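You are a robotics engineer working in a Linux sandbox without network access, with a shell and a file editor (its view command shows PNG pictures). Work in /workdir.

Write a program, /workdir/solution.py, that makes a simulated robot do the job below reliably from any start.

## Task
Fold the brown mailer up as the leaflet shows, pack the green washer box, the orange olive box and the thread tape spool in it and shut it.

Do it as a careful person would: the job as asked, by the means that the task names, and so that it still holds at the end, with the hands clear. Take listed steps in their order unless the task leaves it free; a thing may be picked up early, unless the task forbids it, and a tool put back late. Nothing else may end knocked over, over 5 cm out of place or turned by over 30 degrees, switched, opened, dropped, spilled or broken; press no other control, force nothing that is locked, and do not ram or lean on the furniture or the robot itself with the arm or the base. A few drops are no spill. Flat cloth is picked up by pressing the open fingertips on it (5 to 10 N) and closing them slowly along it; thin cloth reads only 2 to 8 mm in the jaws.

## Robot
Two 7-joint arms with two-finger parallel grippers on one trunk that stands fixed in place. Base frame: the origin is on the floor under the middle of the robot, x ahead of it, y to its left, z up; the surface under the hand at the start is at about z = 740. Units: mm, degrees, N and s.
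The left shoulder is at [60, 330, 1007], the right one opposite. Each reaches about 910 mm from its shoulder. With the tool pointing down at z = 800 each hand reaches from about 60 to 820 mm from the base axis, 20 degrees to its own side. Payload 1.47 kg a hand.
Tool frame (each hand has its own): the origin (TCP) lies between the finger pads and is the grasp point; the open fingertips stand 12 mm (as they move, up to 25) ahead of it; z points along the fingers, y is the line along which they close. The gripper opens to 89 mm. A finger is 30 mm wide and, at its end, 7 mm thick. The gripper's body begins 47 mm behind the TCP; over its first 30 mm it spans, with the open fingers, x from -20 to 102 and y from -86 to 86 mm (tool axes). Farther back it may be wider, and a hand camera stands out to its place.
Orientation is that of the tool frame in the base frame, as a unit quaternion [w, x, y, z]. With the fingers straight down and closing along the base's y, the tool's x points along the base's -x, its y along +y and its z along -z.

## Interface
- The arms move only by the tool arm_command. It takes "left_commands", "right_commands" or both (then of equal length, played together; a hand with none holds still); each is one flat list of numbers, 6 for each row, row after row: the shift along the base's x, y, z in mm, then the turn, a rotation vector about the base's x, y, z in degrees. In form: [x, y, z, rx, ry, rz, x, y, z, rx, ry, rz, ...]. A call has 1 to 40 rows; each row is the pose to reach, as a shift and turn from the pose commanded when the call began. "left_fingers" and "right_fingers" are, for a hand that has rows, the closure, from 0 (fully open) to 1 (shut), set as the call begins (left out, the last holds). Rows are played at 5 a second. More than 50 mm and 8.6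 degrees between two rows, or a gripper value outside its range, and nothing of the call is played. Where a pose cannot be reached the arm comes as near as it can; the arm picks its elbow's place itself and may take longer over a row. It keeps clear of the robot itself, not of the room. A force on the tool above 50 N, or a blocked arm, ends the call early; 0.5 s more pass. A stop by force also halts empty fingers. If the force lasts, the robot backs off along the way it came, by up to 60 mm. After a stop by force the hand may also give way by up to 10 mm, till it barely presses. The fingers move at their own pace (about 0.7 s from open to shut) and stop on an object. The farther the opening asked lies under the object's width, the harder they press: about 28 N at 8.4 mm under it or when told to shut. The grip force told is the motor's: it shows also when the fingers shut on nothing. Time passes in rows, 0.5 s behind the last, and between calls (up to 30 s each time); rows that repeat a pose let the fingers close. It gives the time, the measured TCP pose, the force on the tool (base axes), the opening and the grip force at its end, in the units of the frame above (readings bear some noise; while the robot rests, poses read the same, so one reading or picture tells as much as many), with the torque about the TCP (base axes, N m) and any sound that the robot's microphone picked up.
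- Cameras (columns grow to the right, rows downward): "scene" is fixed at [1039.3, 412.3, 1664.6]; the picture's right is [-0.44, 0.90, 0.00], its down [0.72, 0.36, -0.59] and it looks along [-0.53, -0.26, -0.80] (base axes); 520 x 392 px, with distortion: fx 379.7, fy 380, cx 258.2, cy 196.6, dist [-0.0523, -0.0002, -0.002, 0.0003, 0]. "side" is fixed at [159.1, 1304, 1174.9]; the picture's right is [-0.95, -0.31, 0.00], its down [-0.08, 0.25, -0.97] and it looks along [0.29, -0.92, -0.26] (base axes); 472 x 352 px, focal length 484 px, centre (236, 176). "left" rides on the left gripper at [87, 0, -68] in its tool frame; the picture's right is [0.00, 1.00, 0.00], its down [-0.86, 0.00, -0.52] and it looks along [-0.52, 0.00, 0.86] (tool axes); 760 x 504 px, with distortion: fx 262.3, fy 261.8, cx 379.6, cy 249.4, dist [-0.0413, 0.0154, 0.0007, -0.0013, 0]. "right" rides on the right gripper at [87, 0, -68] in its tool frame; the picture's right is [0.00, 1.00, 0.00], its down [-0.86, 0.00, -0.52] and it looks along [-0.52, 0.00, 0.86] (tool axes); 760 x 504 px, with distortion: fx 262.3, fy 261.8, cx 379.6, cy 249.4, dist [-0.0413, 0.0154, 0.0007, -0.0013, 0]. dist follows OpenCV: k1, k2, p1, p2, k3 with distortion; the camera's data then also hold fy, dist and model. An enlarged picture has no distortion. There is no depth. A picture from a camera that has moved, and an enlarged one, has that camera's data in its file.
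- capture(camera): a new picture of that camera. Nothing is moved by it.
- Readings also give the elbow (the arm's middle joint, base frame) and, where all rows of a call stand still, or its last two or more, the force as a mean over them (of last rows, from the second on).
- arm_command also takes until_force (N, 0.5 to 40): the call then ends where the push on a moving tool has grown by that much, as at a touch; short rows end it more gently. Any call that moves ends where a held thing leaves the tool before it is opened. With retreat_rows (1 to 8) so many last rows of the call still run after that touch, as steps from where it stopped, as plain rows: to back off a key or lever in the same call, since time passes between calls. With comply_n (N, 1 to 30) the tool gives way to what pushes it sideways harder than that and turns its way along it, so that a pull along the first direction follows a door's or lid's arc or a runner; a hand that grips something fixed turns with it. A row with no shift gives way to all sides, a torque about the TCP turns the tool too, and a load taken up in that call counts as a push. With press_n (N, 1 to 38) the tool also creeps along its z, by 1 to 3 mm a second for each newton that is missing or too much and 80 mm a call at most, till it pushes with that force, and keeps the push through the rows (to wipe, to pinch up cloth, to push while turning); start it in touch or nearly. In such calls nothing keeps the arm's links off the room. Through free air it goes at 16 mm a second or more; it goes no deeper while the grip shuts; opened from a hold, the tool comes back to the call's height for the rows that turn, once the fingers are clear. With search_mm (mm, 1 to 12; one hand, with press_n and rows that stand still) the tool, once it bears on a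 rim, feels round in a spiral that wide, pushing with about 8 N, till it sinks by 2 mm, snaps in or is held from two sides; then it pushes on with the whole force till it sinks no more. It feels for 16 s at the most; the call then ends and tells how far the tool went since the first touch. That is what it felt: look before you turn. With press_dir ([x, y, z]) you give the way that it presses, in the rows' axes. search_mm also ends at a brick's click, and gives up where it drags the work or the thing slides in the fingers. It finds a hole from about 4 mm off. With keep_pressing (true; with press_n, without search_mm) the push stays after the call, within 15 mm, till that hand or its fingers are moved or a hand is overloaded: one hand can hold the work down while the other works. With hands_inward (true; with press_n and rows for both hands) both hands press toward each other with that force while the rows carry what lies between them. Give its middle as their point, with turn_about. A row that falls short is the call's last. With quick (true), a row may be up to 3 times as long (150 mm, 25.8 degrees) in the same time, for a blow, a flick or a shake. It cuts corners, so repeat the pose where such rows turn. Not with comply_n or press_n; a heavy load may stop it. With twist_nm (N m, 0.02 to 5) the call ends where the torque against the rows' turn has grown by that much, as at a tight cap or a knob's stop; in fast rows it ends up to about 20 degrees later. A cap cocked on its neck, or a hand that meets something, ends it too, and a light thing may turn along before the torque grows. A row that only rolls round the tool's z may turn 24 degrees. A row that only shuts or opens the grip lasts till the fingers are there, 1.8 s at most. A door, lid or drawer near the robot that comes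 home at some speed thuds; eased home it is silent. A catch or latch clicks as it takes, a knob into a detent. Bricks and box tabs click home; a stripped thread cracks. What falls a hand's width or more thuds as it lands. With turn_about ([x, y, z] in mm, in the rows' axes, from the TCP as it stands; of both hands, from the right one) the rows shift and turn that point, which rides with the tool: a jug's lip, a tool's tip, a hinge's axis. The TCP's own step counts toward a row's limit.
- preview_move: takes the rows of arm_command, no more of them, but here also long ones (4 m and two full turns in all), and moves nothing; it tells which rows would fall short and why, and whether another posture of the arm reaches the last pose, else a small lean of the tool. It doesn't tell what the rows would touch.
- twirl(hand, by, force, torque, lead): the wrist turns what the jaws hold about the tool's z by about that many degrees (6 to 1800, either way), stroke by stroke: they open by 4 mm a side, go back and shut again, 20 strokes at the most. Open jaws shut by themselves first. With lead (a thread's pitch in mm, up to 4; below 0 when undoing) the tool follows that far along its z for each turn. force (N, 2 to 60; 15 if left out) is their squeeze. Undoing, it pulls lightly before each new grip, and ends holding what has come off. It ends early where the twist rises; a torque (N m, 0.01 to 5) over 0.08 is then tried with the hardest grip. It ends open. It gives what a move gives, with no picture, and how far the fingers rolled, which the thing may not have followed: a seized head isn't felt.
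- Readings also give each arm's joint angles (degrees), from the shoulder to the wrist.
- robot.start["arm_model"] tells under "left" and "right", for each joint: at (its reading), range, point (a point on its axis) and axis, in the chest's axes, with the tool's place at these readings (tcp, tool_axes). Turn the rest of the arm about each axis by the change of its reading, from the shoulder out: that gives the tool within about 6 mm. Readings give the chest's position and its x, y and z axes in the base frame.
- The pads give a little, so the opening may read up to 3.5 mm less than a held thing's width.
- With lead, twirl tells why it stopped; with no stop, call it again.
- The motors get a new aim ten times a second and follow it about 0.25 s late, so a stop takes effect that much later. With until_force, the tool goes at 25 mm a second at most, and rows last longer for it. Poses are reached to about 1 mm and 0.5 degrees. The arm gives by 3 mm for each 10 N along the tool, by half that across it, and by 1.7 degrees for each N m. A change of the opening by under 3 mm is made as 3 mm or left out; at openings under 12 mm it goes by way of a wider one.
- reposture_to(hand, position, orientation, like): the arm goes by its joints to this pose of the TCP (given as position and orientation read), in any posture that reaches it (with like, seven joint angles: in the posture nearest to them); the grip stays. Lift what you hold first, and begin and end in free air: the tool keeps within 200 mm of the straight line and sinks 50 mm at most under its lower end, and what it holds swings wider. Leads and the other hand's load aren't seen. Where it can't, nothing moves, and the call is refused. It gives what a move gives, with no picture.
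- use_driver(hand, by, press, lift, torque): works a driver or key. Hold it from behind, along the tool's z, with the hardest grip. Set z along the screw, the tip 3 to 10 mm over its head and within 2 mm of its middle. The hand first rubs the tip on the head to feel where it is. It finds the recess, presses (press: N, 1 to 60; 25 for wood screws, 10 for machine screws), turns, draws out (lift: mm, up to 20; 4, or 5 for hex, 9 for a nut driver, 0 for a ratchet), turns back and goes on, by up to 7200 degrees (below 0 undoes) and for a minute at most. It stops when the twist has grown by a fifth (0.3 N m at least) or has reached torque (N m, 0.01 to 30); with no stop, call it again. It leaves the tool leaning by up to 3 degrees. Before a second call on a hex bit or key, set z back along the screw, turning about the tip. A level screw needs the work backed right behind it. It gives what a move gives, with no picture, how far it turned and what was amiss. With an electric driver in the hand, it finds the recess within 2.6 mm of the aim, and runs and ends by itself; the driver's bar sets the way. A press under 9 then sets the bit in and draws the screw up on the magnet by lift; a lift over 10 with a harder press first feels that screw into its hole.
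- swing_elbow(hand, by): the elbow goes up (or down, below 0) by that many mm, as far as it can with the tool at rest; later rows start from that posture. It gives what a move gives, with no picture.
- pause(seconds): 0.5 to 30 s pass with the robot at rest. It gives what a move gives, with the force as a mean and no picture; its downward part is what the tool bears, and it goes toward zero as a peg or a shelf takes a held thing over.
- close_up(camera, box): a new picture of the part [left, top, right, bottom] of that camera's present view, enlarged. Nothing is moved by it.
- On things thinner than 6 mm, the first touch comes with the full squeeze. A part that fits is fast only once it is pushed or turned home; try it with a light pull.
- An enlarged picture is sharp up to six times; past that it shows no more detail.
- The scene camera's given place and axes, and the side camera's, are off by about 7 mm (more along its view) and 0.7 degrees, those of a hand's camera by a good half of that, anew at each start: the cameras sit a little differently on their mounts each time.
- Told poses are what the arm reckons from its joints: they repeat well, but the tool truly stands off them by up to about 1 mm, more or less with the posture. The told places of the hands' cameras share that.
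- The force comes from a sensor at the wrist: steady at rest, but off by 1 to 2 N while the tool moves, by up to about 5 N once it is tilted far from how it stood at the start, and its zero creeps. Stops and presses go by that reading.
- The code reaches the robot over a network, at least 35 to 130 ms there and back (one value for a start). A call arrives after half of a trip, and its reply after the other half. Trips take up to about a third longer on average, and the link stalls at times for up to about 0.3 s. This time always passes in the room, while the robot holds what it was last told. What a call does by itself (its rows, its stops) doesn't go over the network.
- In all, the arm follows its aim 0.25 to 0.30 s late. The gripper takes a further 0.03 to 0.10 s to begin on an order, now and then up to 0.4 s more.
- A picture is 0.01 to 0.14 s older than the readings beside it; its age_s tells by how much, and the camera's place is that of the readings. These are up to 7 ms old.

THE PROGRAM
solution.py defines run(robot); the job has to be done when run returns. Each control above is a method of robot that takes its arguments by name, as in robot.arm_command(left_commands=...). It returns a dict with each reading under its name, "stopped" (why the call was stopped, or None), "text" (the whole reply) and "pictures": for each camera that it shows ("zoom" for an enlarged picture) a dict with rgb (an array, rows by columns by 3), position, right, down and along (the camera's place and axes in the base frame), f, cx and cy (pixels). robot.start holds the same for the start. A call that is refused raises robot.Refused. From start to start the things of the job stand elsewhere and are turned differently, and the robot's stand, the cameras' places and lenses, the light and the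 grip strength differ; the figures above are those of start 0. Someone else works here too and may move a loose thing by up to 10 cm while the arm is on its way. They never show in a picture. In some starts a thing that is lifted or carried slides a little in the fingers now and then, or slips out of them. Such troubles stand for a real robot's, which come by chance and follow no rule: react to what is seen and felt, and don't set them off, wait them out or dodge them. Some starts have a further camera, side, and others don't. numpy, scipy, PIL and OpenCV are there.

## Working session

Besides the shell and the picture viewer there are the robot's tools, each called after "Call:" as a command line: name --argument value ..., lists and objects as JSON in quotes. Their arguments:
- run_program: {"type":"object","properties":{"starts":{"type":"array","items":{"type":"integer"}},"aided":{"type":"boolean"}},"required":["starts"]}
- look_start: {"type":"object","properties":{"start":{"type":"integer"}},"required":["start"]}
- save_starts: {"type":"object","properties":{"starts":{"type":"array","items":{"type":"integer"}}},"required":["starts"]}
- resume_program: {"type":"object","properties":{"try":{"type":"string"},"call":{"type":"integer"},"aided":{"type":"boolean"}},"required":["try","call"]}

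Start 0 reads:
time: 0.0
left_position: [498.6, 402.5, 984.4]
left_orientation: [-0.001, 0.0, 1.0, 0.0]
left_wrist_force: [0.0, 0.0, 0.0]
left_wrist_torque: [0.0, 0.0, 0.0]
left_opening: 88.8
left_finger_force: 0.1
left_joint angles: [-46.0, -6.5, 35.2, 119.9, 4.1, 65.6, 167.3]
left_elbow: [87.9, 316.0, 1303.0]
right_position: [462.6, -21.0, 981.5]
right_orientation: [0.0, 0.0, 1.0, 0.0]
right_wrist_force: [0.0, 0.0, 0.0]
right_wrist_torque: [0.0, 0.0, 0.0]
right_opening: 88.8
right_finger_force: 0.0
right_joint angles: [24.2, 6.8, 14.0, 106.6, -1.8, 66.8, -141.1]
right_elbow: [132.9, -283.0, 1292.0]
chest position: [0.1, -0.2, 1006.7]
chest axes: [[1.0, 0.0, 0.0], [0.0, 1.0, 0.0], [0.0, 0.0, 1.0]]
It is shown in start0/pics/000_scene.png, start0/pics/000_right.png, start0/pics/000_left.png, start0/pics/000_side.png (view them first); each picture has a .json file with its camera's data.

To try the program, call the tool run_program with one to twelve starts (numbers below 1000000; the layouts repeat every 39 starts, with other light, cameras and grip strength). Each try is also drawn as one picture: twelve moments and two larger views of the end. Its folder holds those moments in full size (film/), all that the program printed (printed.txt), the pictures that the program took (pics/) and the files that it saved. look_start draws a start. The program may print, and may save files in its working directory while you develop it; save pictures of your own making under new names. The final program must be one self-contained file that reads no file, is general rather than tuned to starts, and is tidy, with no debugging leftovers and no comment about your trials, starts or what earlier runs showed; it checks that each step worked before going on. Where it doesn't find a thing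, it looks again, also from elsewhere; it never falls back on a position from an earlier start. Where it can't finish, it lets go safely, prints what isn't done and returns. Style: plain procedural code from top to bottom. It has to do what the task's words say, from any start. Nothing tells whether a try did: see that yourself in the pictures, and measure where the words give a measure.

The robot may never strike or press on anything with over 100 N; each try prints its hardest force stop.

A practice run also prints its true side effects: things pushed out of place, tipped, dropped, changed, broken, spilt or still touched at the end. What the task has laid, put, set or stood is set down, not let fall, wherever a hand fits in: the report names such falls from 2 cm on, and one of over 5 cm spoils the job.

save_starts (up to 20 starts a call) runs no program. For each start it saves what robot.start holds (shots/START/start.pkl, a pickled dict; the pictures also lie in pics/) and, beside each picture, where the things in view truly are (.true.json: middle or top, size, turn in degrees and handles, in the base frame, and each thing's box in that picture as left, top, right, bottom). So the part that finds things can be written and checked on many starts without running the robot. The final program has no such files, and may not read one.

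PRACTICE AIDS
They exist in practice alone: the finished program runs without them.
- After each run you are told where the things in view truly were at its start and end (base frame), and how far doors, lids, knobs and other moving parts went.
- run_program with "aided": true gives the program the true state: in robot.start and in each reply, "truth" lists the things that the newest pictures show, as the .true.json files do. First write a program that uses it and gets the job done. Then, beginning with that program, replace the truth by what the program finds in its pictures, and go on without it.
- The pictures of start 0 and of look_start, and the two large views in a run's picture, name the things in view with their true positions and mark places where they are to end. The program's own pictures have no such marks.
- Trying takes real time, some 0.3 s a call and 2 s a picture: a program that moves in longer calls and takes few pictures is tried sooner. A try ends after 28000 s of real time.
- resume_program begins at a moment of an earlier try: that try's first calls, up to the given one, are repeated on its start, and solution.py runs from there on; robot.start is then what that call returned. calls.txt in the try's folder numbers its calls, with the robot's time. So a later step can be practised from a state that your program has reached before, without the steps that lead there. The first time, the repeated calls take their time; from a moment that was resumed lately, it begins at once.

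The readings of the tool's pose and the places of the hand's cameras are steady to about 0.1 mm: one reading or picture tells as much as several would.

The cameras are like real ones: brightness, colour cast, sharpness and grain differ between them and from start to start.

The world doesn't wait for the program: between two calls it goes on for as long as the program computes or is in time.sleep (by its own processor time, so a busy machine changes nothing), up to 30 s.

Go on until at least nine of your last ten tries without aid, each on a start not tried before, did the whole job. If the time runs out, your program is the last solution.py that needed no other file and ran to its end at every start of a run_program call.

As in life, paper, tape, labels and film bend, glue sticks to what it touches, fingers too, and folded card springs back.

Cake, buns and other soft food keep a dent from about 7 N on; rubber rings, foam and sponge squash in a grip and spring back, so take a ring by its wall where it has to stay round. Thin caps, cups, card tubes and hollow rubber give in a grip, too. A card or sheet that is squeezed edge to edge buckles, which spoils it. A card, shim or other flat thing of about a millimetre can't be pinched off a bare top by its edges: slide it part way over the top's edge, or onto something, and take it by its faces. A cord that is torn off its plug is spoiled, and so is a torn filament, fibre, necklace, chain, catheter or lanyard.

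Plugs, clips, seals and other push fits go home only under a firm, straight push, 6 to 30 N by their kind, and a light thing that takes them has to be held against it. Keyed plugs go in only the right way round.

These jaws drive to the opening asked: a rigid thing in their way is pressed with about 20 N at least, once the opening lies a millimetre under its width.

```bash
cd /workdir; ls -laR . | head -50; for f in start0/pics/*.json; do echo $f; cat $f; echo; done; nproc; free -g; python3 --version
```

```text
.:
total 16
drwxr-xr-x  4 agent agent 4096 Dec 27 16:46 .
drwxr-xr-x 22 root  root  4096 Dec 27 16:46 ..
drwxr-xr-x  2 agent agent 4096 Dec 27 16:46 pics
drwxr-xr-x  3 agent agent 4096 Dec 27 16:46 start0

./pics:
total 8
drwxr-xr-x 2 agent agent 4096 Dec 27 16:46 .
drwxr-xr-x 4 agent agent 4096 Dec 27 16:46 ..

./start0:
total 12
drwxr-xr-x 3 agent agent 4096 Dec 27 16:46 .
drwxr-xr-x 4 agent agent 4096 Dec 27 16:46 ..
drwxr-xr-x 2 agent agent 4096 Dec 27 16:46 pics

./start0/pics:
total 1644
drwxr-xr-x 2 agent agent   4096 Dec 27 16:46 .
drwxr-xr-x 3 agent agent   4096 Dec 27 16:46 ..
-rw-r--r-- 1 agent agent    271 Jan  1  1970 000_left.json
-rw-r--r-- 1 agent agent 428877 Jan  1  1970 000_left.png
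-rw-r--r-- 1 agent agent    269 Jan  1  1970 000_right.json
-rw-r--r-- 1 agent agent 595949 Jan  1  1970 000_right.png
-rw-r--r-- 1 agent agent    274 Jan  1  1970 000_scene.json
-rw-r--r-- 1 agent agent 332099 Jan  1  1970 000_scene.png
-rw-r--r-- 1 agent agent    197 Jan  1  1970 000_side.json
-rw-r--r-- 1 agent agent 294262 Jan  1  1970 000_side.png
start0/pics/000_left.json
{"position": [412.2, 403.3, 1050.2], "right": [0.0001, 1.0, -0.0], "down": [0.8558, -0.0001, 0.5173], "along": [0.5173, -0.0001, -0.8558], "f": 262.3, "cx": 379.6, "cy": 249.4, "fy": 261.8, "dist": [-0.0413, 0.0154, 0.0007, -0.0013, 0], "model": "radial", "age_s": 0.039}
start0/pics/000_right.json
{"position": [376.4, -21.6, 1049.3], "right": [0.0002, 1.0, 0.0002], "down": [0.8549, -0.0002, 0.5189], "along": [0.5189, 0.0, -0.8549], "f": 262.3, "cx": 379.6, "cy": 249.4, "fy": 261.8, "dist": [-0.0413, 0.0154, 0.0007, -0.0013, 0], "model": "radial", "age_s": 0.025}
start0/pics/000_scene.json
{"position": [1039.3, 412.3, 1664.6], "right": [-0.4414, 0.8973, 0.0], "down": [0.7221, 0.3552, -0.5937], "along": [-0.5327, -0.262, -0.8047], "f": 379.7, "cx": 258.2, "cy": 196.6, "fy": 380.0, "dist": [-0.0523, -0.0002, -0.002, 0.0003, 0], "model": "radial", "age_s": 0.08}
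start0/pics/000_side.json
{"position": [159.1, 1304.0, 1174.9], "right": [-0.9522, -0.3054, 0.0], "down": [-0.0788, 0.2458, -0.9661], "along": [0.295, -0.9199, -0.2582], "f": 483.6, "cx": 236.0, "cy": 176.0, "age_s": 0.109}
2
               total        used        free      shared  buff/cache   available
Mem:               3           0           3           0           0           3
Swap:              0           0           0
Python 3.13.15
```

View /workdir/start0/pics/000_scene.png

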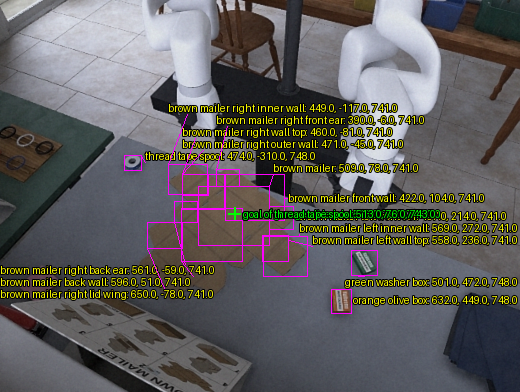

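View /workdir/start0/pics/000_right.png

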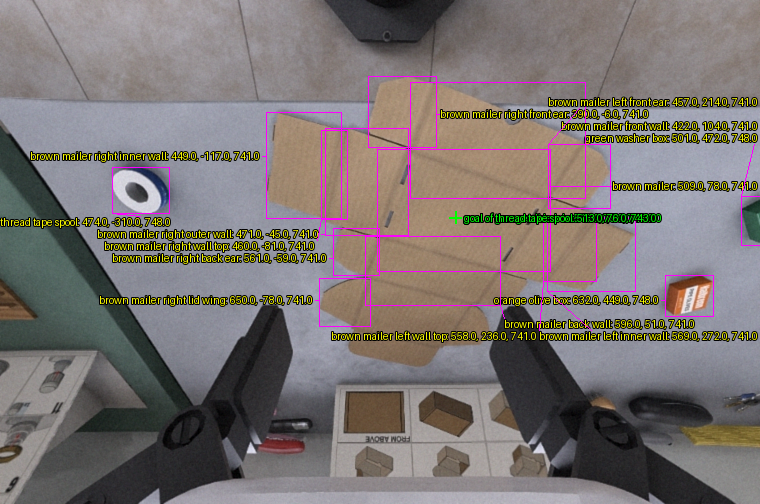

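View /workdir/start0/pics/000_left.png

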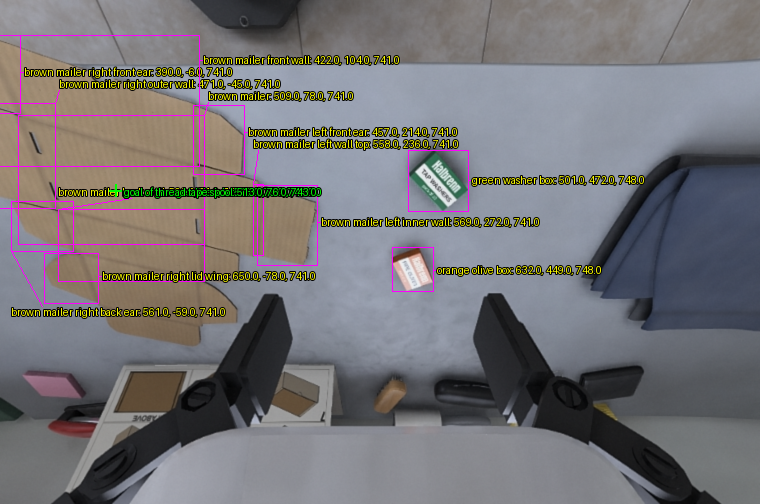

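View /workdir/start0/pics/000_side.png

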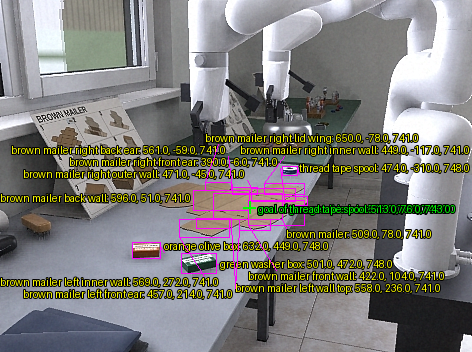

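Call:
save_starts --starts '[0,1,2,3,4,5,6,7,8,9,10,11,12,13,14,15,16,17,18,19]'

```text
shots/0: start.pkl, pics/000_scene.true.json, pics/000_right.true.json, pics/000_left.true.json, pics/000_side.true.json
shots/1: start.pkl, pics/000_scene.true.json, pics/000_right.true.json, pics/000_left.true.json, pics/000_side.true.json
shots/2: start.pkl, pics/000_scene.true.json, pics/000_right.true.json, pics/000_left.true.json, pics/000_side.true.json
shots/3: start.pkl, pics/000_scene.true.json, pics/000_right.true.json, pics/000_left.true.json, pics/000_side.true.json
shots/4: start.pkl, pics/000_scene.true.json, pics/000_right.true.json, pics/000_left.true.json, pics/000_side.true.json
shots/5: start.pkl, pics/000_scene.true.json, pics/000_right.true.json, pics/000_left.true.json, pics/000_side.true.json
shots/6: start.pkl, pics/000_scene.true.json, pics/000_right.true.json, pics/000_left.true.json, pics/000_side.true.json
shots/7: start.pkl, pics/000_scene.true.json, pics/000_right.true.json, pics/000_left.true.json, pics/000_side.true.json
shots/8: start.pkl, pics/000_scene.true.json, pics/000_right.true.json, pics/000_left.true.json, pics/000_side.true.json
shots/9: start.pkl, pics/000_scene.true.json, pics/000_right.true.json, pics/000_left.true.json, pics/000_side.true.json
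shots/10: start.pkl, pics/000_scene.true.json, pics/000_right.true.json, pics/000_left.true.json, pics/000_side.true.json
shots/11: start.pkl, pics/000_scene.true.json, pics/000_right.true.json, pics/000_left.true.json, pics/000_side.true.json
shots/12: start.pkl, pics/000_scene.true.json, pics/000_right.true.json, pics/000_left.true.json, pics/000_side.true.json
shots/13: start.pkl, pics/000_scene.true.json, pics/000_right.true.json, pics/000_left.true.json, pics/000_side.true.json
shots/14: start.pkl, pics/000_scene.true.json, pics/000_right.true.json, pics/000_left.true.json, pics/000_side.true.json
shots/15: start.pkl, pics/000_scene.true.json, pics/000_right.true.json, pics/000_left.true.json, pics/000_side.true.json
shots/16: start.pkl, pics/000_scene.true.json, pics/000_right.true.json, pics/000_left.true.json, pics/000_side.true.json
shots/17: start.pkl, pics/000_scene.true.json, pics/000_right.true.json, pics/000_left.true.json, pics/000_side.true.json
shots/18: start.pkl, pics/000_scene.true.json, pics/000_right.true.json, pics/000_left.true.json, pics/000_side.true.json
shots/19: start.pkl, pics/000_scene.true.json, pics/000_right.true.json, pics/000_left.true.json, pics/000_side.true.json
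```

Call:
save_starts --starts '[20,21,22,23,24,25,26,27,28,29,30,31,32,33,34,35,36,37,38,39]'

```text
shots/20: start.pkl, pics/000_scene.true.json, pics/000_right.true.json, pics/000_left.true.json, pics/000_side.true.json
shots/21: start.pkl, pics/000_scene.true.json, pics/000_right.true.json, pics/000_left.true.json, pics/000_side.true.json
shots/22: start.pkl, pics/000_scene.true.json, pics/000_right.true.json, pics/000_left.true.json, pics/000_side.true.json
shots/23: start.pkl, pics/000_scene.true.json, pics/000_right.true.json, pics/000_left.true.json, pics/000_side.true.json
shots/24: start.pkl, pics/000_scene.true.json, pics/000_right.true.json, pics/000_left.true.json, pics/000_side.true.json
shots/25: start.pkl, pics/000_scene.true.json, pics/000_right.true.json, pics/000_left.true.json, pics/000_side.true.json
shots/26: start.pkl, pics/000_scene.true.json, pics/000_right.true.json, pics/000_left.true.json, pics/000_side.true.json
shots/27: start.pkl, pics/000_scene.true.json, pics/000_right.true.json, pics/000_left.true.json, pics/000_side.true.json
shots/28: start.pkl, pics/000_scene.true.json, pics/000_right.true.json, pics/000_left.true.json, pics/000_side.true.json
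shots/29: start.pkl, pics/000_scene.true.json, pics/000_right.true.json, pics/000_left.true.json, pics/000_side.true.json
shots/30: start.pkl, pics/000_scene.true.json, pics/000_right.true.json, pics/000_left.true.json, pics/000_side.true.json
shots/31: start.pkl, pics/000_scene.true.json, pics/000_right.true.json, pics/000_left.true.json, pics/000_side.true.json
shots/32: start.pkl, pics/000_scene.true.json, pics/000_right.true.json, pics/000_left.true.json, pics/000_side.true.json
shots/33: start.pkl, pics/000_scene.true.json, pics/000_right.true.json, pics/000_left.true.json, pics/000_side.true.json
shots/34: start.pkl, pics/000_scene.true.json, pics/000_right.true.json, pics/000_left.true.json, pics/000_side.true.json
shots/35: start.pkl, pics/000_scene.true.json, pics/000_right.true.json, pics/000_left.true.json, pics/000_side.true.json
shots/36: start.pkl, pics/000_scene.true.json, pics/000_right.true.json, pics/000_left.true.json, pics/000_side.true.json
shots/37: start.pkl, pics/000_scene.true.json, pics/000_right.true.json, pics/000_left.true.json, pics/000_side.true.json
shots/38: start.pkl, pics/000_scene.true.json, pics/000_right.true.json, pics/000_left.true.json, pics/000_side.true.json
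shots/39: start.pkl, pics/000_scene.true.json, pics/000_right.true.json, pics/000_left.true.json, pics/000_side.true.json
```

```bash
cd /workdir; ls -R shots/0; cat shots/0/pics/000_right.true.json; echo; python3 -c "
import pickle
s=pickle.load(open('shots/0/start.pkl','rb'))
for k,v in s.items():
    if k=='pictures':
        for c,p in v.items(): print(c,{a:(b if a!='rgb' else b.shape) for a,b in p.items()})
    else: print(k,':',v)
"
```

```text
shots/0:
pics
start.pkl

shots/0/pics:
000_left.json
000_left.png
000_left.true.json
000_right.json
000_right.png
000_right.true.json
000_scene.json
000_scene.png
000_scene.true.json
000_side.json
000_side.png
000_side.true.json
{"time_s": 0.0, "things": [{"name": "brown mailer", "centre": [509.0, 78.0, 741.0], "size": [186.0, 113.0, 3.0], "yaw": -107.0, "tilt": 0, "foot_top_z": [740.0, 743.0], "box": [377, 149, 550, 271]}, {"name": "green washer box", "centre": [501.0, 472.0, 748.0], "size": [62.0, 40.0, 16.0], "yaw": 45.0, "tilt": 0, "foot_top_z": [740.0, 756.0], "box": [741, 196, 768, 245]}, {"name": "brown mailer inside", "top": [513.0, 76.0, 743.0], "size": [142.0, 86.0], "yaw": -107.0}, {"name": "orange olive box", "centre": [632.0, 449.0, 748.0], "size": [56.0, 42.0, 16.0], "yaw": 24.0, "tilt": 0, "foot_top_z": [740.0, 756.0], "box": [665, 275, 713, 316]}, {"name": "thread tape spool", "centre": [474.0, -310.0, 748.0], "size": [52.0, 52.0, 16.0], "yaw": 113.0, "tilt": 0, "foot_top_z": [740.0, 756.0], "box": [112, 167, 169, 213]}, {"name": "brown mailer right outer wall", "centre": [471.0, -45.0, 741.0], "moves": "turns", "axis": [-0.96, 0.29, 0.0], "pivot": [482.0, -12.0, 741.0], "now": -0.0, "shut_open": [90.0, 0.0], "box": [325, 128, 408, 235]}, {"name": "brown mailer right wall top", "centre": [460.0, -81.0, 741.0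], "moves": "turns", "axis": [-0.96, 0.29, 0.0], "pivot": [461.0, -78.0, 741.0], "now": 0.0, "shut_open": [90.0, 0.0], "box": [321, 130, 347, 219]}, {"name": "brown mailer right front ear", "centre": [390.0, -6.0, 741.0], "handles": [[388.0, -26.0, 741.0]], "moves": "turns", "axis": [-0.96, 0.29, 0.0], "pivot": [395.0, 19.0, 741.0], "now": -0.0, "shut_open": [90.0, 0.0], "box": [368, 76, 436, 147]}, {"name": "brown mailer right inner wall", "centre": [449.0, -117.0, 741.0], "handles": [[442.0, -142.0, 741.0]], "moves": "turns", "axis": [-0.96, 0.29, 0.0], "pivot": [459.0, -84.0, 741.0], "now": 0.0, "shut_open": [90.0, 0.0], "box": [266, 112, 341, 218]}, {"name": "brown mailer right back ear", "centre": [561.0, -59.0, 741.0], "handles": [[552.0, -76.0, 741.0]], "moves": "turns", "axis": [-0.96, 0.29, 0.0], "pivot": [570.0, -35.0, 741.0], "now": 0.0, "shut_open": [90.0, 0.0], "box": [333, 228, 379, 275]}, {"name": "brown mailer front wall", "centre": [422.0, 104.0, 741.0], "moves": "turns", "axis": [0.29, 0.96, 0.0], "pivot": [455.0, 94.0, 741.0], "now": 0.0, "shut_open": [90.0, 0.0], "box": [410, 82, 585, 198]}, {"name": "brown mailer back wall", "centre": [596.0, 51.0, 741.0], "moves": "turns", "axis": [-0.29, -0.96, 0.0], "pivot": [563.0, 61.0, 741.0], "now": -0.0, "shut_open": [90.0, 0.0], "box": [365, 236, 500, 305]}, {"name": "brown mailer left inner wall", "centre": [569.0, 272.0, 741.0], "handles": [[577.0, 297.0, 741.0]], "moves": "turns", "axis": [0.96, -0.29, 0.0], "pivot": [559.0, 239.0, 741.0], "now": 0.0, "shut_open": [90.0, 0.0], "box": [547, 218, 635, 291]}, {"name": "brown mailer left wall top", "centre": [558.0, 236.0, 741.0], "moves": "turns", "axis": [0.96, -0.29, 0.0], "pivot": [557.0, 233.0, 741.0], "now": 0.0, "shut_open": [90.0, 0.0], "box": [543, 217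, 596, 281]}, {"name": "brown mailer right lid wing", "centre": [650.0, -78.0, 741.0], "handles": [[652.0, -107.0, 741.0]], "moves": "turns", "axis": [-0.96, 0.29, 0.0], "pivot": [656.0, -53.0, 741.0], "now": 0.0, "shut_open": [90.0, 0.0], "box": [319, 278, 370, 326]}, {"name": "brown mailer left front ear", "centre": [457.0, 214.0, 741.0], "handles": [[467.0, 231.0, 741.0]], "moves": "turns", "axis": [0.96, -0.29, 0.0], "pivot": [448.0, 191.0, 741.0], "now": -0.0, "shut_open": [90.0, 0.0], "box": [548, 144, 610, 208]}]}
stopped : None
text : time: 0.0
left_position: [498.6, 402.5, 984.4]
left_orientation: [-0.001, 0.0, 1.0, 0.0]
left_wrist_force: [0.0, 0.0, 0.0]
left_wrist_torque: [0.0, 0.0, 0.0]
left_opening: 88.8
left_finger_force: 0.1
left_joint angles: [-46.0, -6.5, 35.2, 119.9, 4.1, 65.6, 167.3]
left_elbow: [87.9, 316.0, 1303.0]
right_position: [462.6, -21.0, 981.5]
right_orientation: [0.0, 0.0, 1.0, 0.0]
right_wrist_force: [0.0, 0.0, 0.0]
right_wrist_torque: [0.0, 0.0, 0.0]
right_opening: 88.8
right_finger_force: 0.0
right_joint angles: [24.2, 6.8, 14.0, 106.6, -1.8, 66.8, -141.1]
right_elbow: [132.9, -283.0, 1292.0]
chest position: [0.1, -0.2, 1006.7]
chest axes: [[1.0, 0.0, 0.0], [0.0, 1.0, 0.0], [0.0, 0.0, 1.0]]
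time : 0.0
left_position : [498.6, 402.5, 984.4]
left_orientation : [-0.001, 0.0, 1.0, 0.0]
left_wrist_force : [0.0, 0.0, 0.0]
left_wrist_torque : [0.0, 0.0, 0.0]
left_opening : 88.8
left_finger_force : 0.1
left_joint angles : [-46.0, -6.5, 35.2, 119.9, 4.1, 65.6, 167.3]
left_elbow : [87.9, 316.0, 1303.0]
right_position : [462.6, -21.0, 981.5]
right_orientation : [0.0, 0.0, 1.0, 0.0]
right_wrist_force : [0.0, 0.0, 0.0]
right_wrist_torque : [0.0, 0.0, 0.0]
right_opening : 88.8
right_finger_force : 0.0
right_joint angles : [24.2, 6.8, 14.0, 106.6, -1.8, 66.8, -141.1]
right_elbow : [132.9, -283.0, 1292.0]
chest position : [0.1, -0.2, 1006.7]
chest axes : [[1.0, 0.0, 0.0], [0.0, 1.0, 0.0], [0.0, 0.0, 1.0]]
scene {'position': array([1039.3,  412.3, 1664.6]), 'right': array([-0.4414,  0.8973,  0.    ]), 'down': array([ 0.7221,  0.3552, -0.5937]), 'along': array([-0.5327, -0.262 , -0.8047]), 'f': 379.7, 'cx': 258.2, 'cy': 196.6, 'fy': 380.0, 'dist': array([-0.0523, -0.0002, -0.002 ,  0.0003,  0.    ]), 'model': 'radial', 'age_s': 0.08, 'rgb': (392, 520, 3)}
right {'position': array([ 376.4,  -21.6, 1049.3]), 'right': array([2.e-04, 1.e+00, 2.e-04]), 'down': array([ 8.549e-01, -2.000e-04,  5.189e-01]), 'along': array([ 0.5189,  0.    , -0.8549]), 'f': 262.3, 'cx': 379.6, 'cy': 249.4, 'fy': 261.8, 'dist': array([-0.0413,  0.0154,  0.0007, -0.0013,  0.    ]), 'model': 'radial', 'age_s': 0.025, 'rgb': (504, 760, 3)}
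left {'position': array([ 412.2,  403.3, 1050.2]), 'right': array([ 1.e-04,  1.e+00, -0.e+00]), 'down': array([ 8.558e-01, -1.000e-04,  5.173e-01]), 'along': array([ 5.173e-01, -1.000e-04, -8.558e-01]), 'f': 262.3, 'cx': 379.6, 'cy': 249.4, 'fy': 261.8, 'dist': array([-0.0413,  0.0154,  0.0007, -0.0013,  0.    ]), 'model': 'radial', 'age_s': 0.039, 'rgb': (504, 760, 3)}
side {'position': array([ 159.1, 1304. , 1174.9]), 'right': array([-0.9522, -0.3054,  0.    ]), 'down': array([-0.0788,  0.2458, -0.9661]), 'along': array([ 0.295 , -0.9199, -0.2582]), 'f': 483.6, 'cx': 236.0, 'cy': 176.0, 'age_s': 0.109, 'rgb': (352, 472, 3)}
arm_model : {'left': {'at': [-45.96, -6.52, 35.16, 119.88, 4.13, 65.58, 167.29], 'range': [[-175.0, 175.0], [-116.0, 118.0], [-175.0, 175.0], [-3.0, 181.0], [-175.0, 175.0], [-95.0, 178.0], [-175.0, 175.0]], 'point': [[60.0, 330.0, 0.0], [60.0, 330.0, 0.0], [36.9, 306.1, 291.1], [88.2, 315.7, 296.0], [424.8, 385.7, 224.4], [424.8, 385.7, 224.4], [498.8, 402.4, 127.3]], 'axis': [[0.0, 0.0, -1.0], [-0.7188, 0.6952, 0.0], [0.079, 0.0816, -0.9935], [-0.1899, 0.9796, 0.0654], [-0.8878, -0.1998, 0.4145], [-0.2196, 0.9756, -0.0001], [0.0012, 0.0004, 1.0]], 'slides': [False, False, False, False, False, False, False], 'tcp': [498.7, 402.3, -22.5], 'tool_axes': [[-1.0, 0.0005, 0.0012], [0.0005, 1.0, -0.0004], [-0.0012, -0.0004, -1.0]]}, 'right': {'at': [24.21, 6.83, 14.03, 106.58, -1.8, 66.77, -141.13], 'range': [[-175.0, 175.0], [-116.0, 118.0], [-175.0, 175.0], [-3.0, 181.0], [-175.0, 175.0], [-95.0, 178.0], [-175.0, 175.0]], 'point': [[60.0, -330.0, 0.0], [60.0, -330.0, 0.0], [91.8, -315.7, 290.9], [132.7, -283.4, 284.9], [403.1, -68.6, 221.2], [403.1, -68.6, 221.2], [462.4, -20.9, 124.2]], 'axis': [[0.0, 0.0, 1.0], [-0.4101, 0.9121, 0.0], [0.1085, 0.0488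, 0.9929], [-0.6173, 0.7862, 0.0288], [0.7159, 0.5766, -0.3939], [-0.6273, 0.7788, -0.0001], [0.0005, 0.0003, -1.0]], 'slides': [False, False, False, False, False, False, False], 'tcp': [462.5, -20.9, -25.6], 'tool_axes': [[-1.0, 0.0004, -0.0005], [0.0004, 1.0, 0.0003], [0.0005, 0.0003, -1.0]]}}
```

```bash
cd /workdir; cat > tools_truth.py <<'E'
import json,pickle,glob,numpy as np
def truth(s):
    T={}
    for f in sorted(glob.glob(f'shots/{s}/pics/*.true.json')):
        for t in json.load(open(f))['things']:
            T.setdefault(t['name'],t)
    return T
def start(s): return pickle.load(open(f'shots/{s}/start.pkl','rb'))
if __name__=='__main__':
    for s in range(40):
        T=truth(s);S=start(s)
        m=T.get('brown mailer')
        print(s,list(S['pictures']),m['centre'],m['size'],m['yaw'],T['brown mailer inside']['size'] if 'brown mailer inside' in T else None, 'L',S['left_position'],'R',S['right_position'],S['chest position'])
        for n,t in T.items():
            if 'mailer' not in n: print('     ',n,t['centre'],t['size'],t['yaw'],t['tilt'])
E
python3 tools_truth.py
```

```text
0 ['scene', 'right', 'left', 'side'] [509.0, 78.0, 741.0] [186.0, 113.0, 3.0] -107.0 [142.0, 86.0] L [498.6, 402.5, 984.4] R [462.6, -21.0, 981.5] [0.1, -0.2, 1006.7]
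      green washer box [501.0, 472.0, 748.0] [62.0, 40.0, 16.0] 45.0 0
      orange olive box [632.0, 449.0, 748.0] [56.0, 42.0, 16.0] 24.0 0
      thread tape spool [474.0, -310.0, 748.0] [52.0, 52.0, 16.0] 113.0 0
1 ['scene', 'right', 'left', 'side'] [626.0, -73.0, 741.0] [186.0, 113.0, 3.0] 91.0 [142.0, 86.0] L [371.1, 125.3, 1080.8] R [568.3, -273.0, 1008.2] [0.1, 0.0, 1007.1]
      green washer box [619.0, 235.0, 748.0] [62.0, 40.0, 16.0] -5.0 0
      orange olive box [496.0, 157.0, 748.0] [56.0, 42.0, 16.0] 46.0 0
      thread tape spool [568.0, -460.0, 748.0] [52.0, 52.0, 16.0] 63.0 0
2 ['scene', 'right', 'left', 'side'] [604.0, 66.0, 741.0] [186.0, 113.0, 3.0] -24.0 [142.0, 86.0] L [380.3, 262.9, 1081.5] R [456.4, -73.9, 1016.0] [0.0, 0.0, 1007.0]
      green washer box [547.0, 474.0, 748.0] [62.0, 40.0, 16.0] -161.0 0
      orange olive box [464.0, 318.0, 748.0] [56.0, 42.0, 16.0] -79.0 0
      thread tape spool [490.0, -211.0, 748.0] [52.0, 52.0, 16.0] -110.0 0
3 ['scene', 'right', 'left', 'side'] [549.0, -19.0, 741.0] [186.0, 113.0, 3.0] -109.0 [142.0, 86.0] L [441.7, 138.5, 1047.2] R [423.3, -186.9, 1005.9] [0.1, 0.1, 1007.2]
      green washer box [493.0, 258.0, 748.0] [62.0, 40.0, 16.0] -72.0 0
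      orange olive box [748.0, 134.0, 748.0] [56.0, 42.0, 16.0] 124.0 0
      thread tape spool [534.0, -356.0, 748.0] [52.0, 52.0, 16.0] -61.0 0
4 ['scene', 'right', 'left', 'side'] [531.0, 43.0, 741.0] [186.0, 113.0, 3.0] -119.0 [142.0, 86.0] L [559.2, 354.1, 1026.0] R [386.5, -64.7, 1077.0] [-0.1, -0.0, 1007.0]
      green washer box [458.0, 383.0, 748.0] [62.0, 40.0, 16.0] 31.0 0
      orange olive box [779.0, 275.0, 748.0] [56.0, 42.0, 16.0] -159.0 0
      thread tape spool [621.0, -317.0, 748.0] [52.0, 52.0, 16.0] 121.0 0
5 ['scene', 'right', 'left', 'side'] [505.0, -24.0, 741.0] [186.0, 113.0, 3.0] -111.0 [142.0, 86.0] L [367.6, 135.9, 1075.1] R [470.8, -238.3, 990.3] [-0.0, 0.1, 1006.9]
      green washer box [708.0, 227.0, 748.0] [62.0, 40.0, 16.0] -29.0 0
      orange olive box [455.0, 194.0, 748.0] [56.0, 42.0, 16.0] 77.0 0
      thread tape spool [734.0, -260.0, 748.0] [52.0, 52.0, 16.0] -155.0 0
6 ['scene', 'right', 'left', 'side'] [520.0, -64.0, 741.0] [186.0, 113.0, 3.0] -102.0 [142.0, 86.0] L [481.6, 230.4, 977.6] R [407.9, -219.3, 1058.6] [-0.0, 0.1, 1007.0]
      green washer box [707.0, 197.0, 748.0] [62.0, 40.0, 16.0] 38.0 0
      orange olive box [633.0, 304.0, 748.0] [56.0, 42.0, 16.0] -132.0 0
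      thread tape spool [544.0, -348.0, 748.0] [52.0, 52.0, 16.0] 42.0 0
7 ['scene', 'right', 'left', 'side'] [558.0, 92.0, 741.0] [186.0, 113.0, 3.0] -106.0 [142.0, 86.0] L [370.8, 277.1, 1076.3] R [381.5, -90.5, 1063.8] [0.1, -0.1, 1006.9]
      green washer box [809.0, 293.0, 748.0] [62.0, 40.0, 16.0] 95.0 0
      orange olive box [702.0, 380.0, 748.0] [56.0, 42.0, 16.0] -108.0 0
      thread tape spool [635.0, -369.0, 748.0] [52.0, 52.0, 16.0] 66.0 0
8 ['scene', 'right', 'left', 'side'] [489.0, 69.0, 741.0] [186.0, 113.0, 3.0] -85.0 [142.0, 86.0] L [438.3, 260.4, 1016.8] R [457.1, -72.4, 1046.2] [-0.1, 0.1, 1007.1]
      green washer box [615.0, 315.0, 748.0] [62.0, 40.0, 16.0] -24.0 0
      orange olive box [511.0, 406.0, 748.0] [56.0, 42.0, 16.0] -56.0 0
      thread tape spool [578.0, -208.0, 748.0] [52.0, 52.0, 16.0] -56.0 0
9 ['scene', 'right', 'left', 'side'] [480.0, 69.0, 741.0] [186.0, 113.0, 3.0] -88.0 [142.0, 86.0] L [474.1, 398.0, 1074.3] R [461.1, -40.9, 1013.6] [0.0, 0.0, 1007.0]
      green washer box [571.0, 431.0, 748.0] [62.0, 40.0, 16.0] -81.0 0
      orange olive box [678.0, 301.0, 748.0] [56.0, 42.0, 16.0] 98.0 0
      thread tape spool [603.0, -138.0, 748.0] [52.0, 52.0, 16.0] -133.0 0
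10 ['scene', 'right', 'left', 'side'] [453.0, 20.0, 741.0] [186.0, 113.0, 3.0] -97.0 [142.0, 86.0] L [379.3, 265.3, 1060.2] R [442.4, -136.0, 1021.1] [-0.1, 0.0, 1006.9]
      green washer box [405.0, 371.0, 748.0] [62.0, 40.0, 16.0] -17.0 0
      orange olive box [647.0, 237.0, 748.0] [56.0, 42.0, 16.0] -110.0 0
      thread tape spool [420.0, -300.0, 748.0] [52.0, 52.0, 16.0] -117.0 0
11 ['scene', 'right', 'left', 'side'] [589.0, 102.0, 741.0] [186.0, 113.0, 3.0] -63.0 [142.0, 86.0] L [382.4, 260.9, 1082.4] R [454.7, -86.5, 1049.6] [-0.0, -0.0, 1007.1]
      green washer box [511.0, 393.0, 748.0] [62.0, 40.0, 16.0] 43.0 0
      orange olive box [714.0, 420.0, 748.0] [56.0, 42.0, 16.0] -170.0 0
      thread tape spool [566.0, -216.0, 748.0] [52.0, 52.0, 16.0] 134.0 0
12 ['scene', 'right', 'left', 'side'] [640.0, -28.0, 741.0] [186.0, 113.0, 3.0] 121.0 [142.0, 86.0] L [488.0, 270.9, 1002.5] R [425.5, -183.6, 1058.5] [0.0, -0.0, 1007.1]
      green washer box [444.0, 304.0, 748.0] [62.0, 40.0, 16.0] 111.0 0
      orange olive box [662.0, 274.0, 748.0] [56.0, 42.0, 16.0] -108.0 0
      thread tape spool [502.0, -292.0, 748.0] [52.0, 52.0, 16.0] 83.0 0
13 ['scene', 'right', 'left', 'side'] [546.0, -107.0, 741.0] [186.0, 113.0, 3.0] -98.0 [142.0, 86.0] L [441.9, 137.0, 999.0] R [433.0, -163.9, 1024.2] [0.1, 0.0, 1007.2]
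      green washer box [506.0, 193.0, 748.0] [62.0, 40.0, 16.0] 143.0 0
      orange olive box [581.0, 385.0, 748.0] [56.0, 42.0, 16.0] -18.0 0
      thread tape spool [639.0, -365.0, 748.0] [52.0, 52.0, 16.0] -156.0 0
14 ['scene', 'right', 'left', 'side'] [555.0, -43.0, 741.0] [186.0, 113.0, 3.0] -109.0 [142.0, 86.0] L [426.8, 179.5, 1042.2] R [415.4, -204.3, 1044.0] [0.1, 0.2, 1007.0]
      green washer box [510.0, 220.0, 748.0] [62.0, 40.0, 16.0] 59.0 0
      orange olive box [762.0, 121.0, 748.0] [56.0, 42.0, 16.0] 136.0 0
      thread tape spool [663.0, -297.0, 748.0] [52.0, 52.0, 16.0] -171.0 0
15 ['scene', 'right', 'left', 'side'] [592.0, -126.0, 741.0] [186.0, 113.0, 3.0] -89.0 [142.0, 86.0] L [376.6, 107.6, 1077.4] R [413.7, -207.3, 1076.6] [-0.1, -0.2, 1007.0]
      green washer box [612.0, 213.0, 748.0] [62.0, 40.0, 16.0] -118.0 0
      orange olive box [497.0, 248.0, 748.0] [56.0, 42.0, 16.0] 104.0 0
      thread tape spool [675.0, -478.0, 748.0] [52.0, 52.0, 16.0] -50.0 0
16 ['scene', 'right', 'left', 'side'] [484.0, 11.0, 741.0] [186.0, 113.0, 3.0] -81.0 [142.0, 86.0] L [413.7, 206.7, 1080.1] R [383.5, -79.8, 1056.2] [0.1, -0.1, 1006.9]
      green washer box [501.0, 378.0, 748.0] [62.0, 40.0, 16.0] 117.0 0
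      orange olive box [654.0, 259.0, 748.0] [56.0, 42.0, 16.0] 175.0 0
      thread tape spool [534.0, -312.0, 748.0] [52.0, 52.0, 16.0] 70.0 0
17 ['scene', 'right', 'left', 'side'] [560.0, 77.0, 741.0] [186.0, 113.0, 3.0] -94.0 [142.0, 86.0] L [440.4, 302.7, 983.5] R [389.1, -45.6, 1069.3] [0.1, -0.0, 1007.1]
      green washer box [483.0, 517.0, 748.0] [62.0, 40.0, 16.0] -149.0 0
      orange olive box [706.0, 261.0, 748.0] [56.0, 42.0, 16.0] 99.0 0
      thread tape spool [602.0, -230.0, 748.0] [52.0, 52.0, 16.0] -15.0 0
18 ['scene', 'right', 'left', 'side'] [501.0, 13.0, 741.0] [186.0, 113.0, 3.0] -100.0 [142.0, 86.0] L [422.7, 263.1, 1014.0] R [450.7, -104.9, 975.1] [-0.0, 0.0, 1007.2]
      green washer box [463.0, 330.0, 748.0] [62.0, 40.0, 16.0] -95.0 0
      orange olive box [660.0, 240.0, 748.0] [56.0, 42.0, 16.0] 58.0 0
      thread tape spool [541.0, -308.0, 748.0] [52.0, 52.0, 16.0] 62.0 0
19 ['scene', 'right', 'left', 'side'] [487.0, 201.0, 741.0] [186.0, 113.0, 3.0] -100.0 [142.0, 86.0] L [441.8, 480.0, 1050.1] R [458.9, 60.8, 1000.7] [-0.0, 0.1, 1007.1]
      green washer box [473.0, 513.0, 748.0] [62.0, 40.0, 16.0] -25.0 0
      orange olive box [601.0, 513.0, 748.0] [56.0, 42.0, 16.0] 83.0 0
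      thread tape spool [579.0, -74.0, 748.0] [52.0, 52.0, 16.0] 162.0 0
20 ['scene', 'right', 'left', 'side'] [497.0, -89.0, 741.0] [186.0, 113.0, 3.0] -114.0 [142.0, 86.0] L [445.9, 124.2, 1021.2] R [596.7, -283.2, 986.8] [-0.1, 0.1, 1007.1]
      green washer box [398.0, 117.0, 748.0] [62.0, 40.0, 16.0] 96.0 0
      orange olive box [623.0, 243.0, 748.0] [56.0, 42.0, 16.0] -37.0 0
      thread tape spool [436.0, -473.0, 748.0] [52.0, 52.0, 16.0] -175.0 0
21 ['scene', 'right', 'left', 'side'] [667.0, 11.0, 741.0] [186.0, 113.0, 3.0] 123.0 [142.0, 86.0] L [418.4, 197.5, 1082.4] R [431.7, -166.3, 1033.6] [0.1, -0.2, 1007.1]
      green washer box [680.0, 238.0, 748.0] [62.0, 40.0, 16.0] -161.0 0
      orange olive box [548.0, 353.0, 748.0] [56.0, 42.0, 16.0] 167.0 0
      thread tape spool [725.0, -322.0, 748.0] [52.0, 52.0, 16.0] -111.0 0
22 ['scene', 'right', 'left', 'side'] [535.0, 79.0, 741.0] [186.0, 113.0, 3.0] -97.0 [142.0, 86.0] L [461.6, 260.1, 993.4] R [444.8, -125.5, 1061.6] [-0.0, 0.1, 1007.0]
      green washer box [684.0, 302.0, 748.0] [62.0, 40.0, 16.0] -180.0 0
      orange olive box [588.0, 421.0, 748.0] [56.0, 42.0, 16.0] 47.0 0
      thread tape spool [570.0, -223.0, 748.0] [52.0, 52.0, 16.0] -6.0 0
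23 ['scene', 'right', 'left', 'side'] [512.0, 35.0, 741.0] [186.0, 113.0, 3.0] -63.0 [142.0, 86.0] L [395.6, 240.6, 1081.5] R [383.7, -78.8, 1079.8] [0.1, 0.2, 1007.0]
      green washer box [530.0, 330.0, 748.0] [62.0, 40.0, 16.0] 10.0 0
      orange olive box [669.0, 334.0, 748.0] [56.0, 42.0, 16.0] -178.0 0
      thread tape spool [671.0, -235.0, 748.0] [52.0, 52.0, 16.0] -46.0 0
24 ['scene', 'right', 'left', 'side'] [517.0, -69.0, 741.0] [186.0, 113.0, 3.0] -105.0 [142.0, 86.0] L [432.2, 165.4, 1061.9] R [412.8, -210.2, 1060.4] [0.1, 0.0, 1006.8]
      green washer box [684.0, 133.0, 748.0] [62.0, 40.0, 16.0] 148.0 0
      orange olive box [603.0, 285.0, 748.0] [56.0, 42.0, 16.0] -115.0 0
      thread tape spool [600.0, -374.0, 748.0] [52.0, 52.0, 16.0] 33.0 0
25 ['scene', 'right', 'left', 'side'] [492.0, 127.0, 741.0] [186.0, 113.0, 3.0] -71.0 [142.0, 86.0] L [433.8, 472.0, 1001.3] R [459.7, -52.4, 1002.3] [-0.1, 0.0, 1007.1]
      green washer box [467.0, 437.0, 748.0] [62.0, 40.0, 16.0] -82.0 0
      orange olive box [702.0, 371.0, 748.0] [56.0, 42.0, 16.0] 143.0 0
      thread tape spool [420.0, -94.0, 748.0] [52.0, 52.0, 16.0] 87.0 0
26 ['scene', 'right', 'left', 'side'] [441.0, 74.0, 741.0] [186.0, 113.0, 3.0] -111.0 [142.0, 86.0] L [484.0, 285.6, 990.5] R [377.4, -105.1, 1069.9] [0.1, 0.0, 1007.1]
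      green washer box [415.0, 334.0, 748.0] [62.0, 40.0, 16.0] 44.0 0
      orange olive box [616.0, 352.0, 748.0] [56.0, 42.0, 16.0] 157.0 0
      thread tape spool [512.0, -305.0, 748.0] [52.0, 52.0, 16.0] -139.0 0
27 ['scene', 'right', 'left', 'side'] [489.0, 117.0, 741.0] [186.0, 113.0, 3.0] -101.0 [142.0, 86.0] L [365.4, 284.4, 1082.1] R [491.4, -20.1, 1031.1] [-0.1, -0.2, 1007.1]
      green washer box [530.0, 471.0, 748.0] [62.0, 40.0, 16.0] -136.0 0
      orange olive box [660.0, 270.0, 748.0] [56.0, 42.0, 16.0] -78.0 0
      thread tape spool [612.0, -190.0, 748.0] [52.0, 52.0, 16.0] -31.0 0
28 ['scene', 'right', 'left', 'side'] [545.0, 220.0, 741.0] [186.0, 113.0, 3.0] 129.0 [142.0, 86.0] L [368.1, 433.0, 997.3] R [390.6, 30.1, 1072.6] [0.0, 0.0, 1007.0]
      green washer box [326.0, 439.0, 748.0] [62.0, 40.0, 16.0] -103.0 0
      orange olive box [500.0, 411.0, 748.0] [56.0, 42.0, 16.0] -65.0 0
      thread tape spool [585.0, -235.0, 748.0] [52.0, 52.0, 16.0] 35.0 0
29 ['scene', 'right', 'left', 'side'] [602.0, -3.0, 741.0] [186.0, 113.0, 3.0] -54.0 [142.0, 86.0] L [419.0, 197.3, 1079.4] R [434.6, -158.8, 1033.8] [0.0, -0.2, 1007.0]
      green washer box [762.0, 241.0, 748.0] [62.0, 40.0, 16.0] 44.0 0
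      orange olive box [697.0, 354.0, 748.0] [56.0, 42.0, 16.0] 139.0 0
      thread tape spool [608.0, -342.0, 748.0] [52.0, 52.0, 16.0] -26.0 0
30 ['scene', 'right', 'left', 'side'] [422.0, 22.0, 741.0] [186.0, 113.0, 3.0] -98.0 [142.0, 86.0] L [570.1, 320.0, 992.5] R [444.5, -128.9, 1036.8] [0.1, 0.2, 1006.8]
      green washer box [346.0, 360.0, 748.0] [62.0, 40.0, 16.0] -110.0 0
      orange olive box [558.0, 215.0, 748.0] [56.0, 42.0, 16.0] 54.0 0
      thread tape spool [448.0, -351.0, 748.0] [52.0, 52.0, 16.0] -153.0 0
31 ['scene', 'right', 'left', 'side'] [626.0, 163.0, 741.0] [186.0, 113.0, 3.0] 103.0 [142.0, 86.0] L [450.3, 387.9, 1033.5] R [463.0, 0.7, 1033.0] [-0.1, 0.1, 1007.2]
      green washer box [482.0, 297.0, 748.0] [62.0, 40.0, 16.0] 17.0 0
      orange olive box [491.0, 446.0, 748.0] [56.0, 42.0, 16.0] 64.0 0
      thread tape spool [555.0, -161.0, 748.0] [52.0, 52.0, 16.0] 30.0 0
32 ['scene', 'right', 'left', 'side'] [457.0, 11.0, 741.0] [186.0, 113.0, 3.0] -118.0 [142.0, 86.0] L [377.8, 267.2, 1081.5] R [444.2, -129.1, 1009.7] [0.1, 0.2, 1006.9]
      green washer box [459.0, 287.0, 748.0] [62.0, 40.0, 16.0] -101.0 0
      orange olive box [548.0, 378.0, 748.0] [56.0, 42.0, 16.0] -113.0 0
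      thread tape spool [486.0, -278.0, 748.0] [52.0, 52.0, 16.0] -28.0 0
33 ['scene', 'right', 'left', 'side'] [572.0, 18.0, 741.0] [186.0, 113.0, 3.0] 148.0 [142.0, 86.0] L [589.1, 297.3, 978.8] R [436.4, -155.3, 1045.6] [0.1, -0.2, 1007.1]
      green washer box [641.0, 250.0, 748.0] [62.0, 40.0, 16.0] -52.0 0
      orange olive box [612.0, 343.0, 748.0] [56.0, 42.0, 16.0] 171.0 0
      thread tape spool [397.0, -373.0, 748.0] [52.0, 52.0, 16.0] -151.0 0
34 ['scene', 'right', 'left', 'side'] [414.0, 20.0, 741.0] [186.0, 113.0, 3.0] -99.0 [142.0, 86.0] L [480.0, 374.7, 1073.4] R [440.2, -143.6, 1046.1] [-0.0, 0.0, 1006.8]
      green washer box [568.0, 206.0, 748.0] [62.0, 40.0, 16.0] -175.0 0
      orange olive box [390.0, 451.0, 748.0] [56.0, 42.0, 16.0] 106.0 0
      thread tape spool [439.0, -276.0, 748.0] [52.0, 52.0, 16.0] 5.0 0
35 ['scene', 'right', 'left', 'side'] [622.0, 32.0, 741.0] [186.0, 113.0, 3.0] 134.0 [142.0, 86.0] L [414.0, 206.5, 1049.9] R [449.6, -109.7, 1039.3] [-0.0, 0.1, 1007.0]
      green washer box [481.0, 362.0, 748.0] [62.0, 40.0, 16.0] 100.0 0
      orange olive box [602.0, 366.0, 748.0] [56.0, 42.0, 16.0] -87.0 0
      thread tape spool [462.0, -431.0, 748.0] [52.0, 52.0, 16.0] 66.0 0
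36 ['scene', 'right', 'left', 'side'] [451.0, -115.0, 741.0] [186.0, 113.0, 3.0] -76.0 [142.0, 86.0] L [536.3, 160.1, 971.6] R [591.5, -284.2, 997.8] [0.2, 0.0, 1007.0]
      green washer box [420.0, 234.0, 748.0] [62.0, 40.0, 16.0] 50.0 0
      orange olive box [692.0, 245.0, 748.0] [56.0, 42.0, 16.0] 45.0 0
      thread tape spool [504.0, -435.0, 748.0] [52.0, 52.0, 16.0] 108.0 0
37 ['scene', 'right', 'left', 'side'] [545.0, 115.0, 741.0] [186.0, 113.0, 3.0] -83.0 [142.0, 86.0] L [465.2, 441.0, 1030.9] R [453.8, -91.2, 1050.8] [-0.3, 0.0, 1006.9]
      green washer box [639.0, 486.0, 748.0] [62.0, 40.0, 16.0] -50.0 0
      orange olive box [492.0, 386.0, 748.0] [56.0, 42.0, 16.0] -169.0 0
      thread tape spool [498.0, -220.0, 748.0] [52.0, 52.0, 16.0] 23.0 0
38 ['scene', 'right', 'left', 'side'] [545.0, 97.0, 741.0] [186.0, 113.0, 3.0] -84.0 [142.0, 86.0] L [405.1, 223.7, 1047.4] R [440.1, -142.6, 1025.0] [0.1, 0.1, 1007.1]
      green washer box [799.0, 259.0, 748.0] [62.0, 40.0, 16.0] 115.0 0
      orange olive box [632.0, 382.0, 748.0] [56.0, 42.0, 16.0] -143.0 0
      thread tape spool [688.0, -271.0, 748.0] [52.0, 52.0, 16.0] -86.0 0
39 ['scene', 'right', 'left', 'side'] [509.0, 77.0, 741.0] [186.0, 113.0, 3.0] -107.0 [142.0, 86.0] L [546.7, 365.0, 1003.5] R [462.1, -23.6, 1062.4] [-0.1, -0.0, 1007.0]
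      green washer box [502.0, 472.0, 748.0] [62.0, 40.0, 16.0] 45.0 0
      orange olive box [632.0, 449.0, 748.0] [56.0, 42.0, 16.0] 24.0 0
      thread tape spool [474.0, -310.0, 748.0] [52.0, 52.0, 16.0] 113.0 0
```

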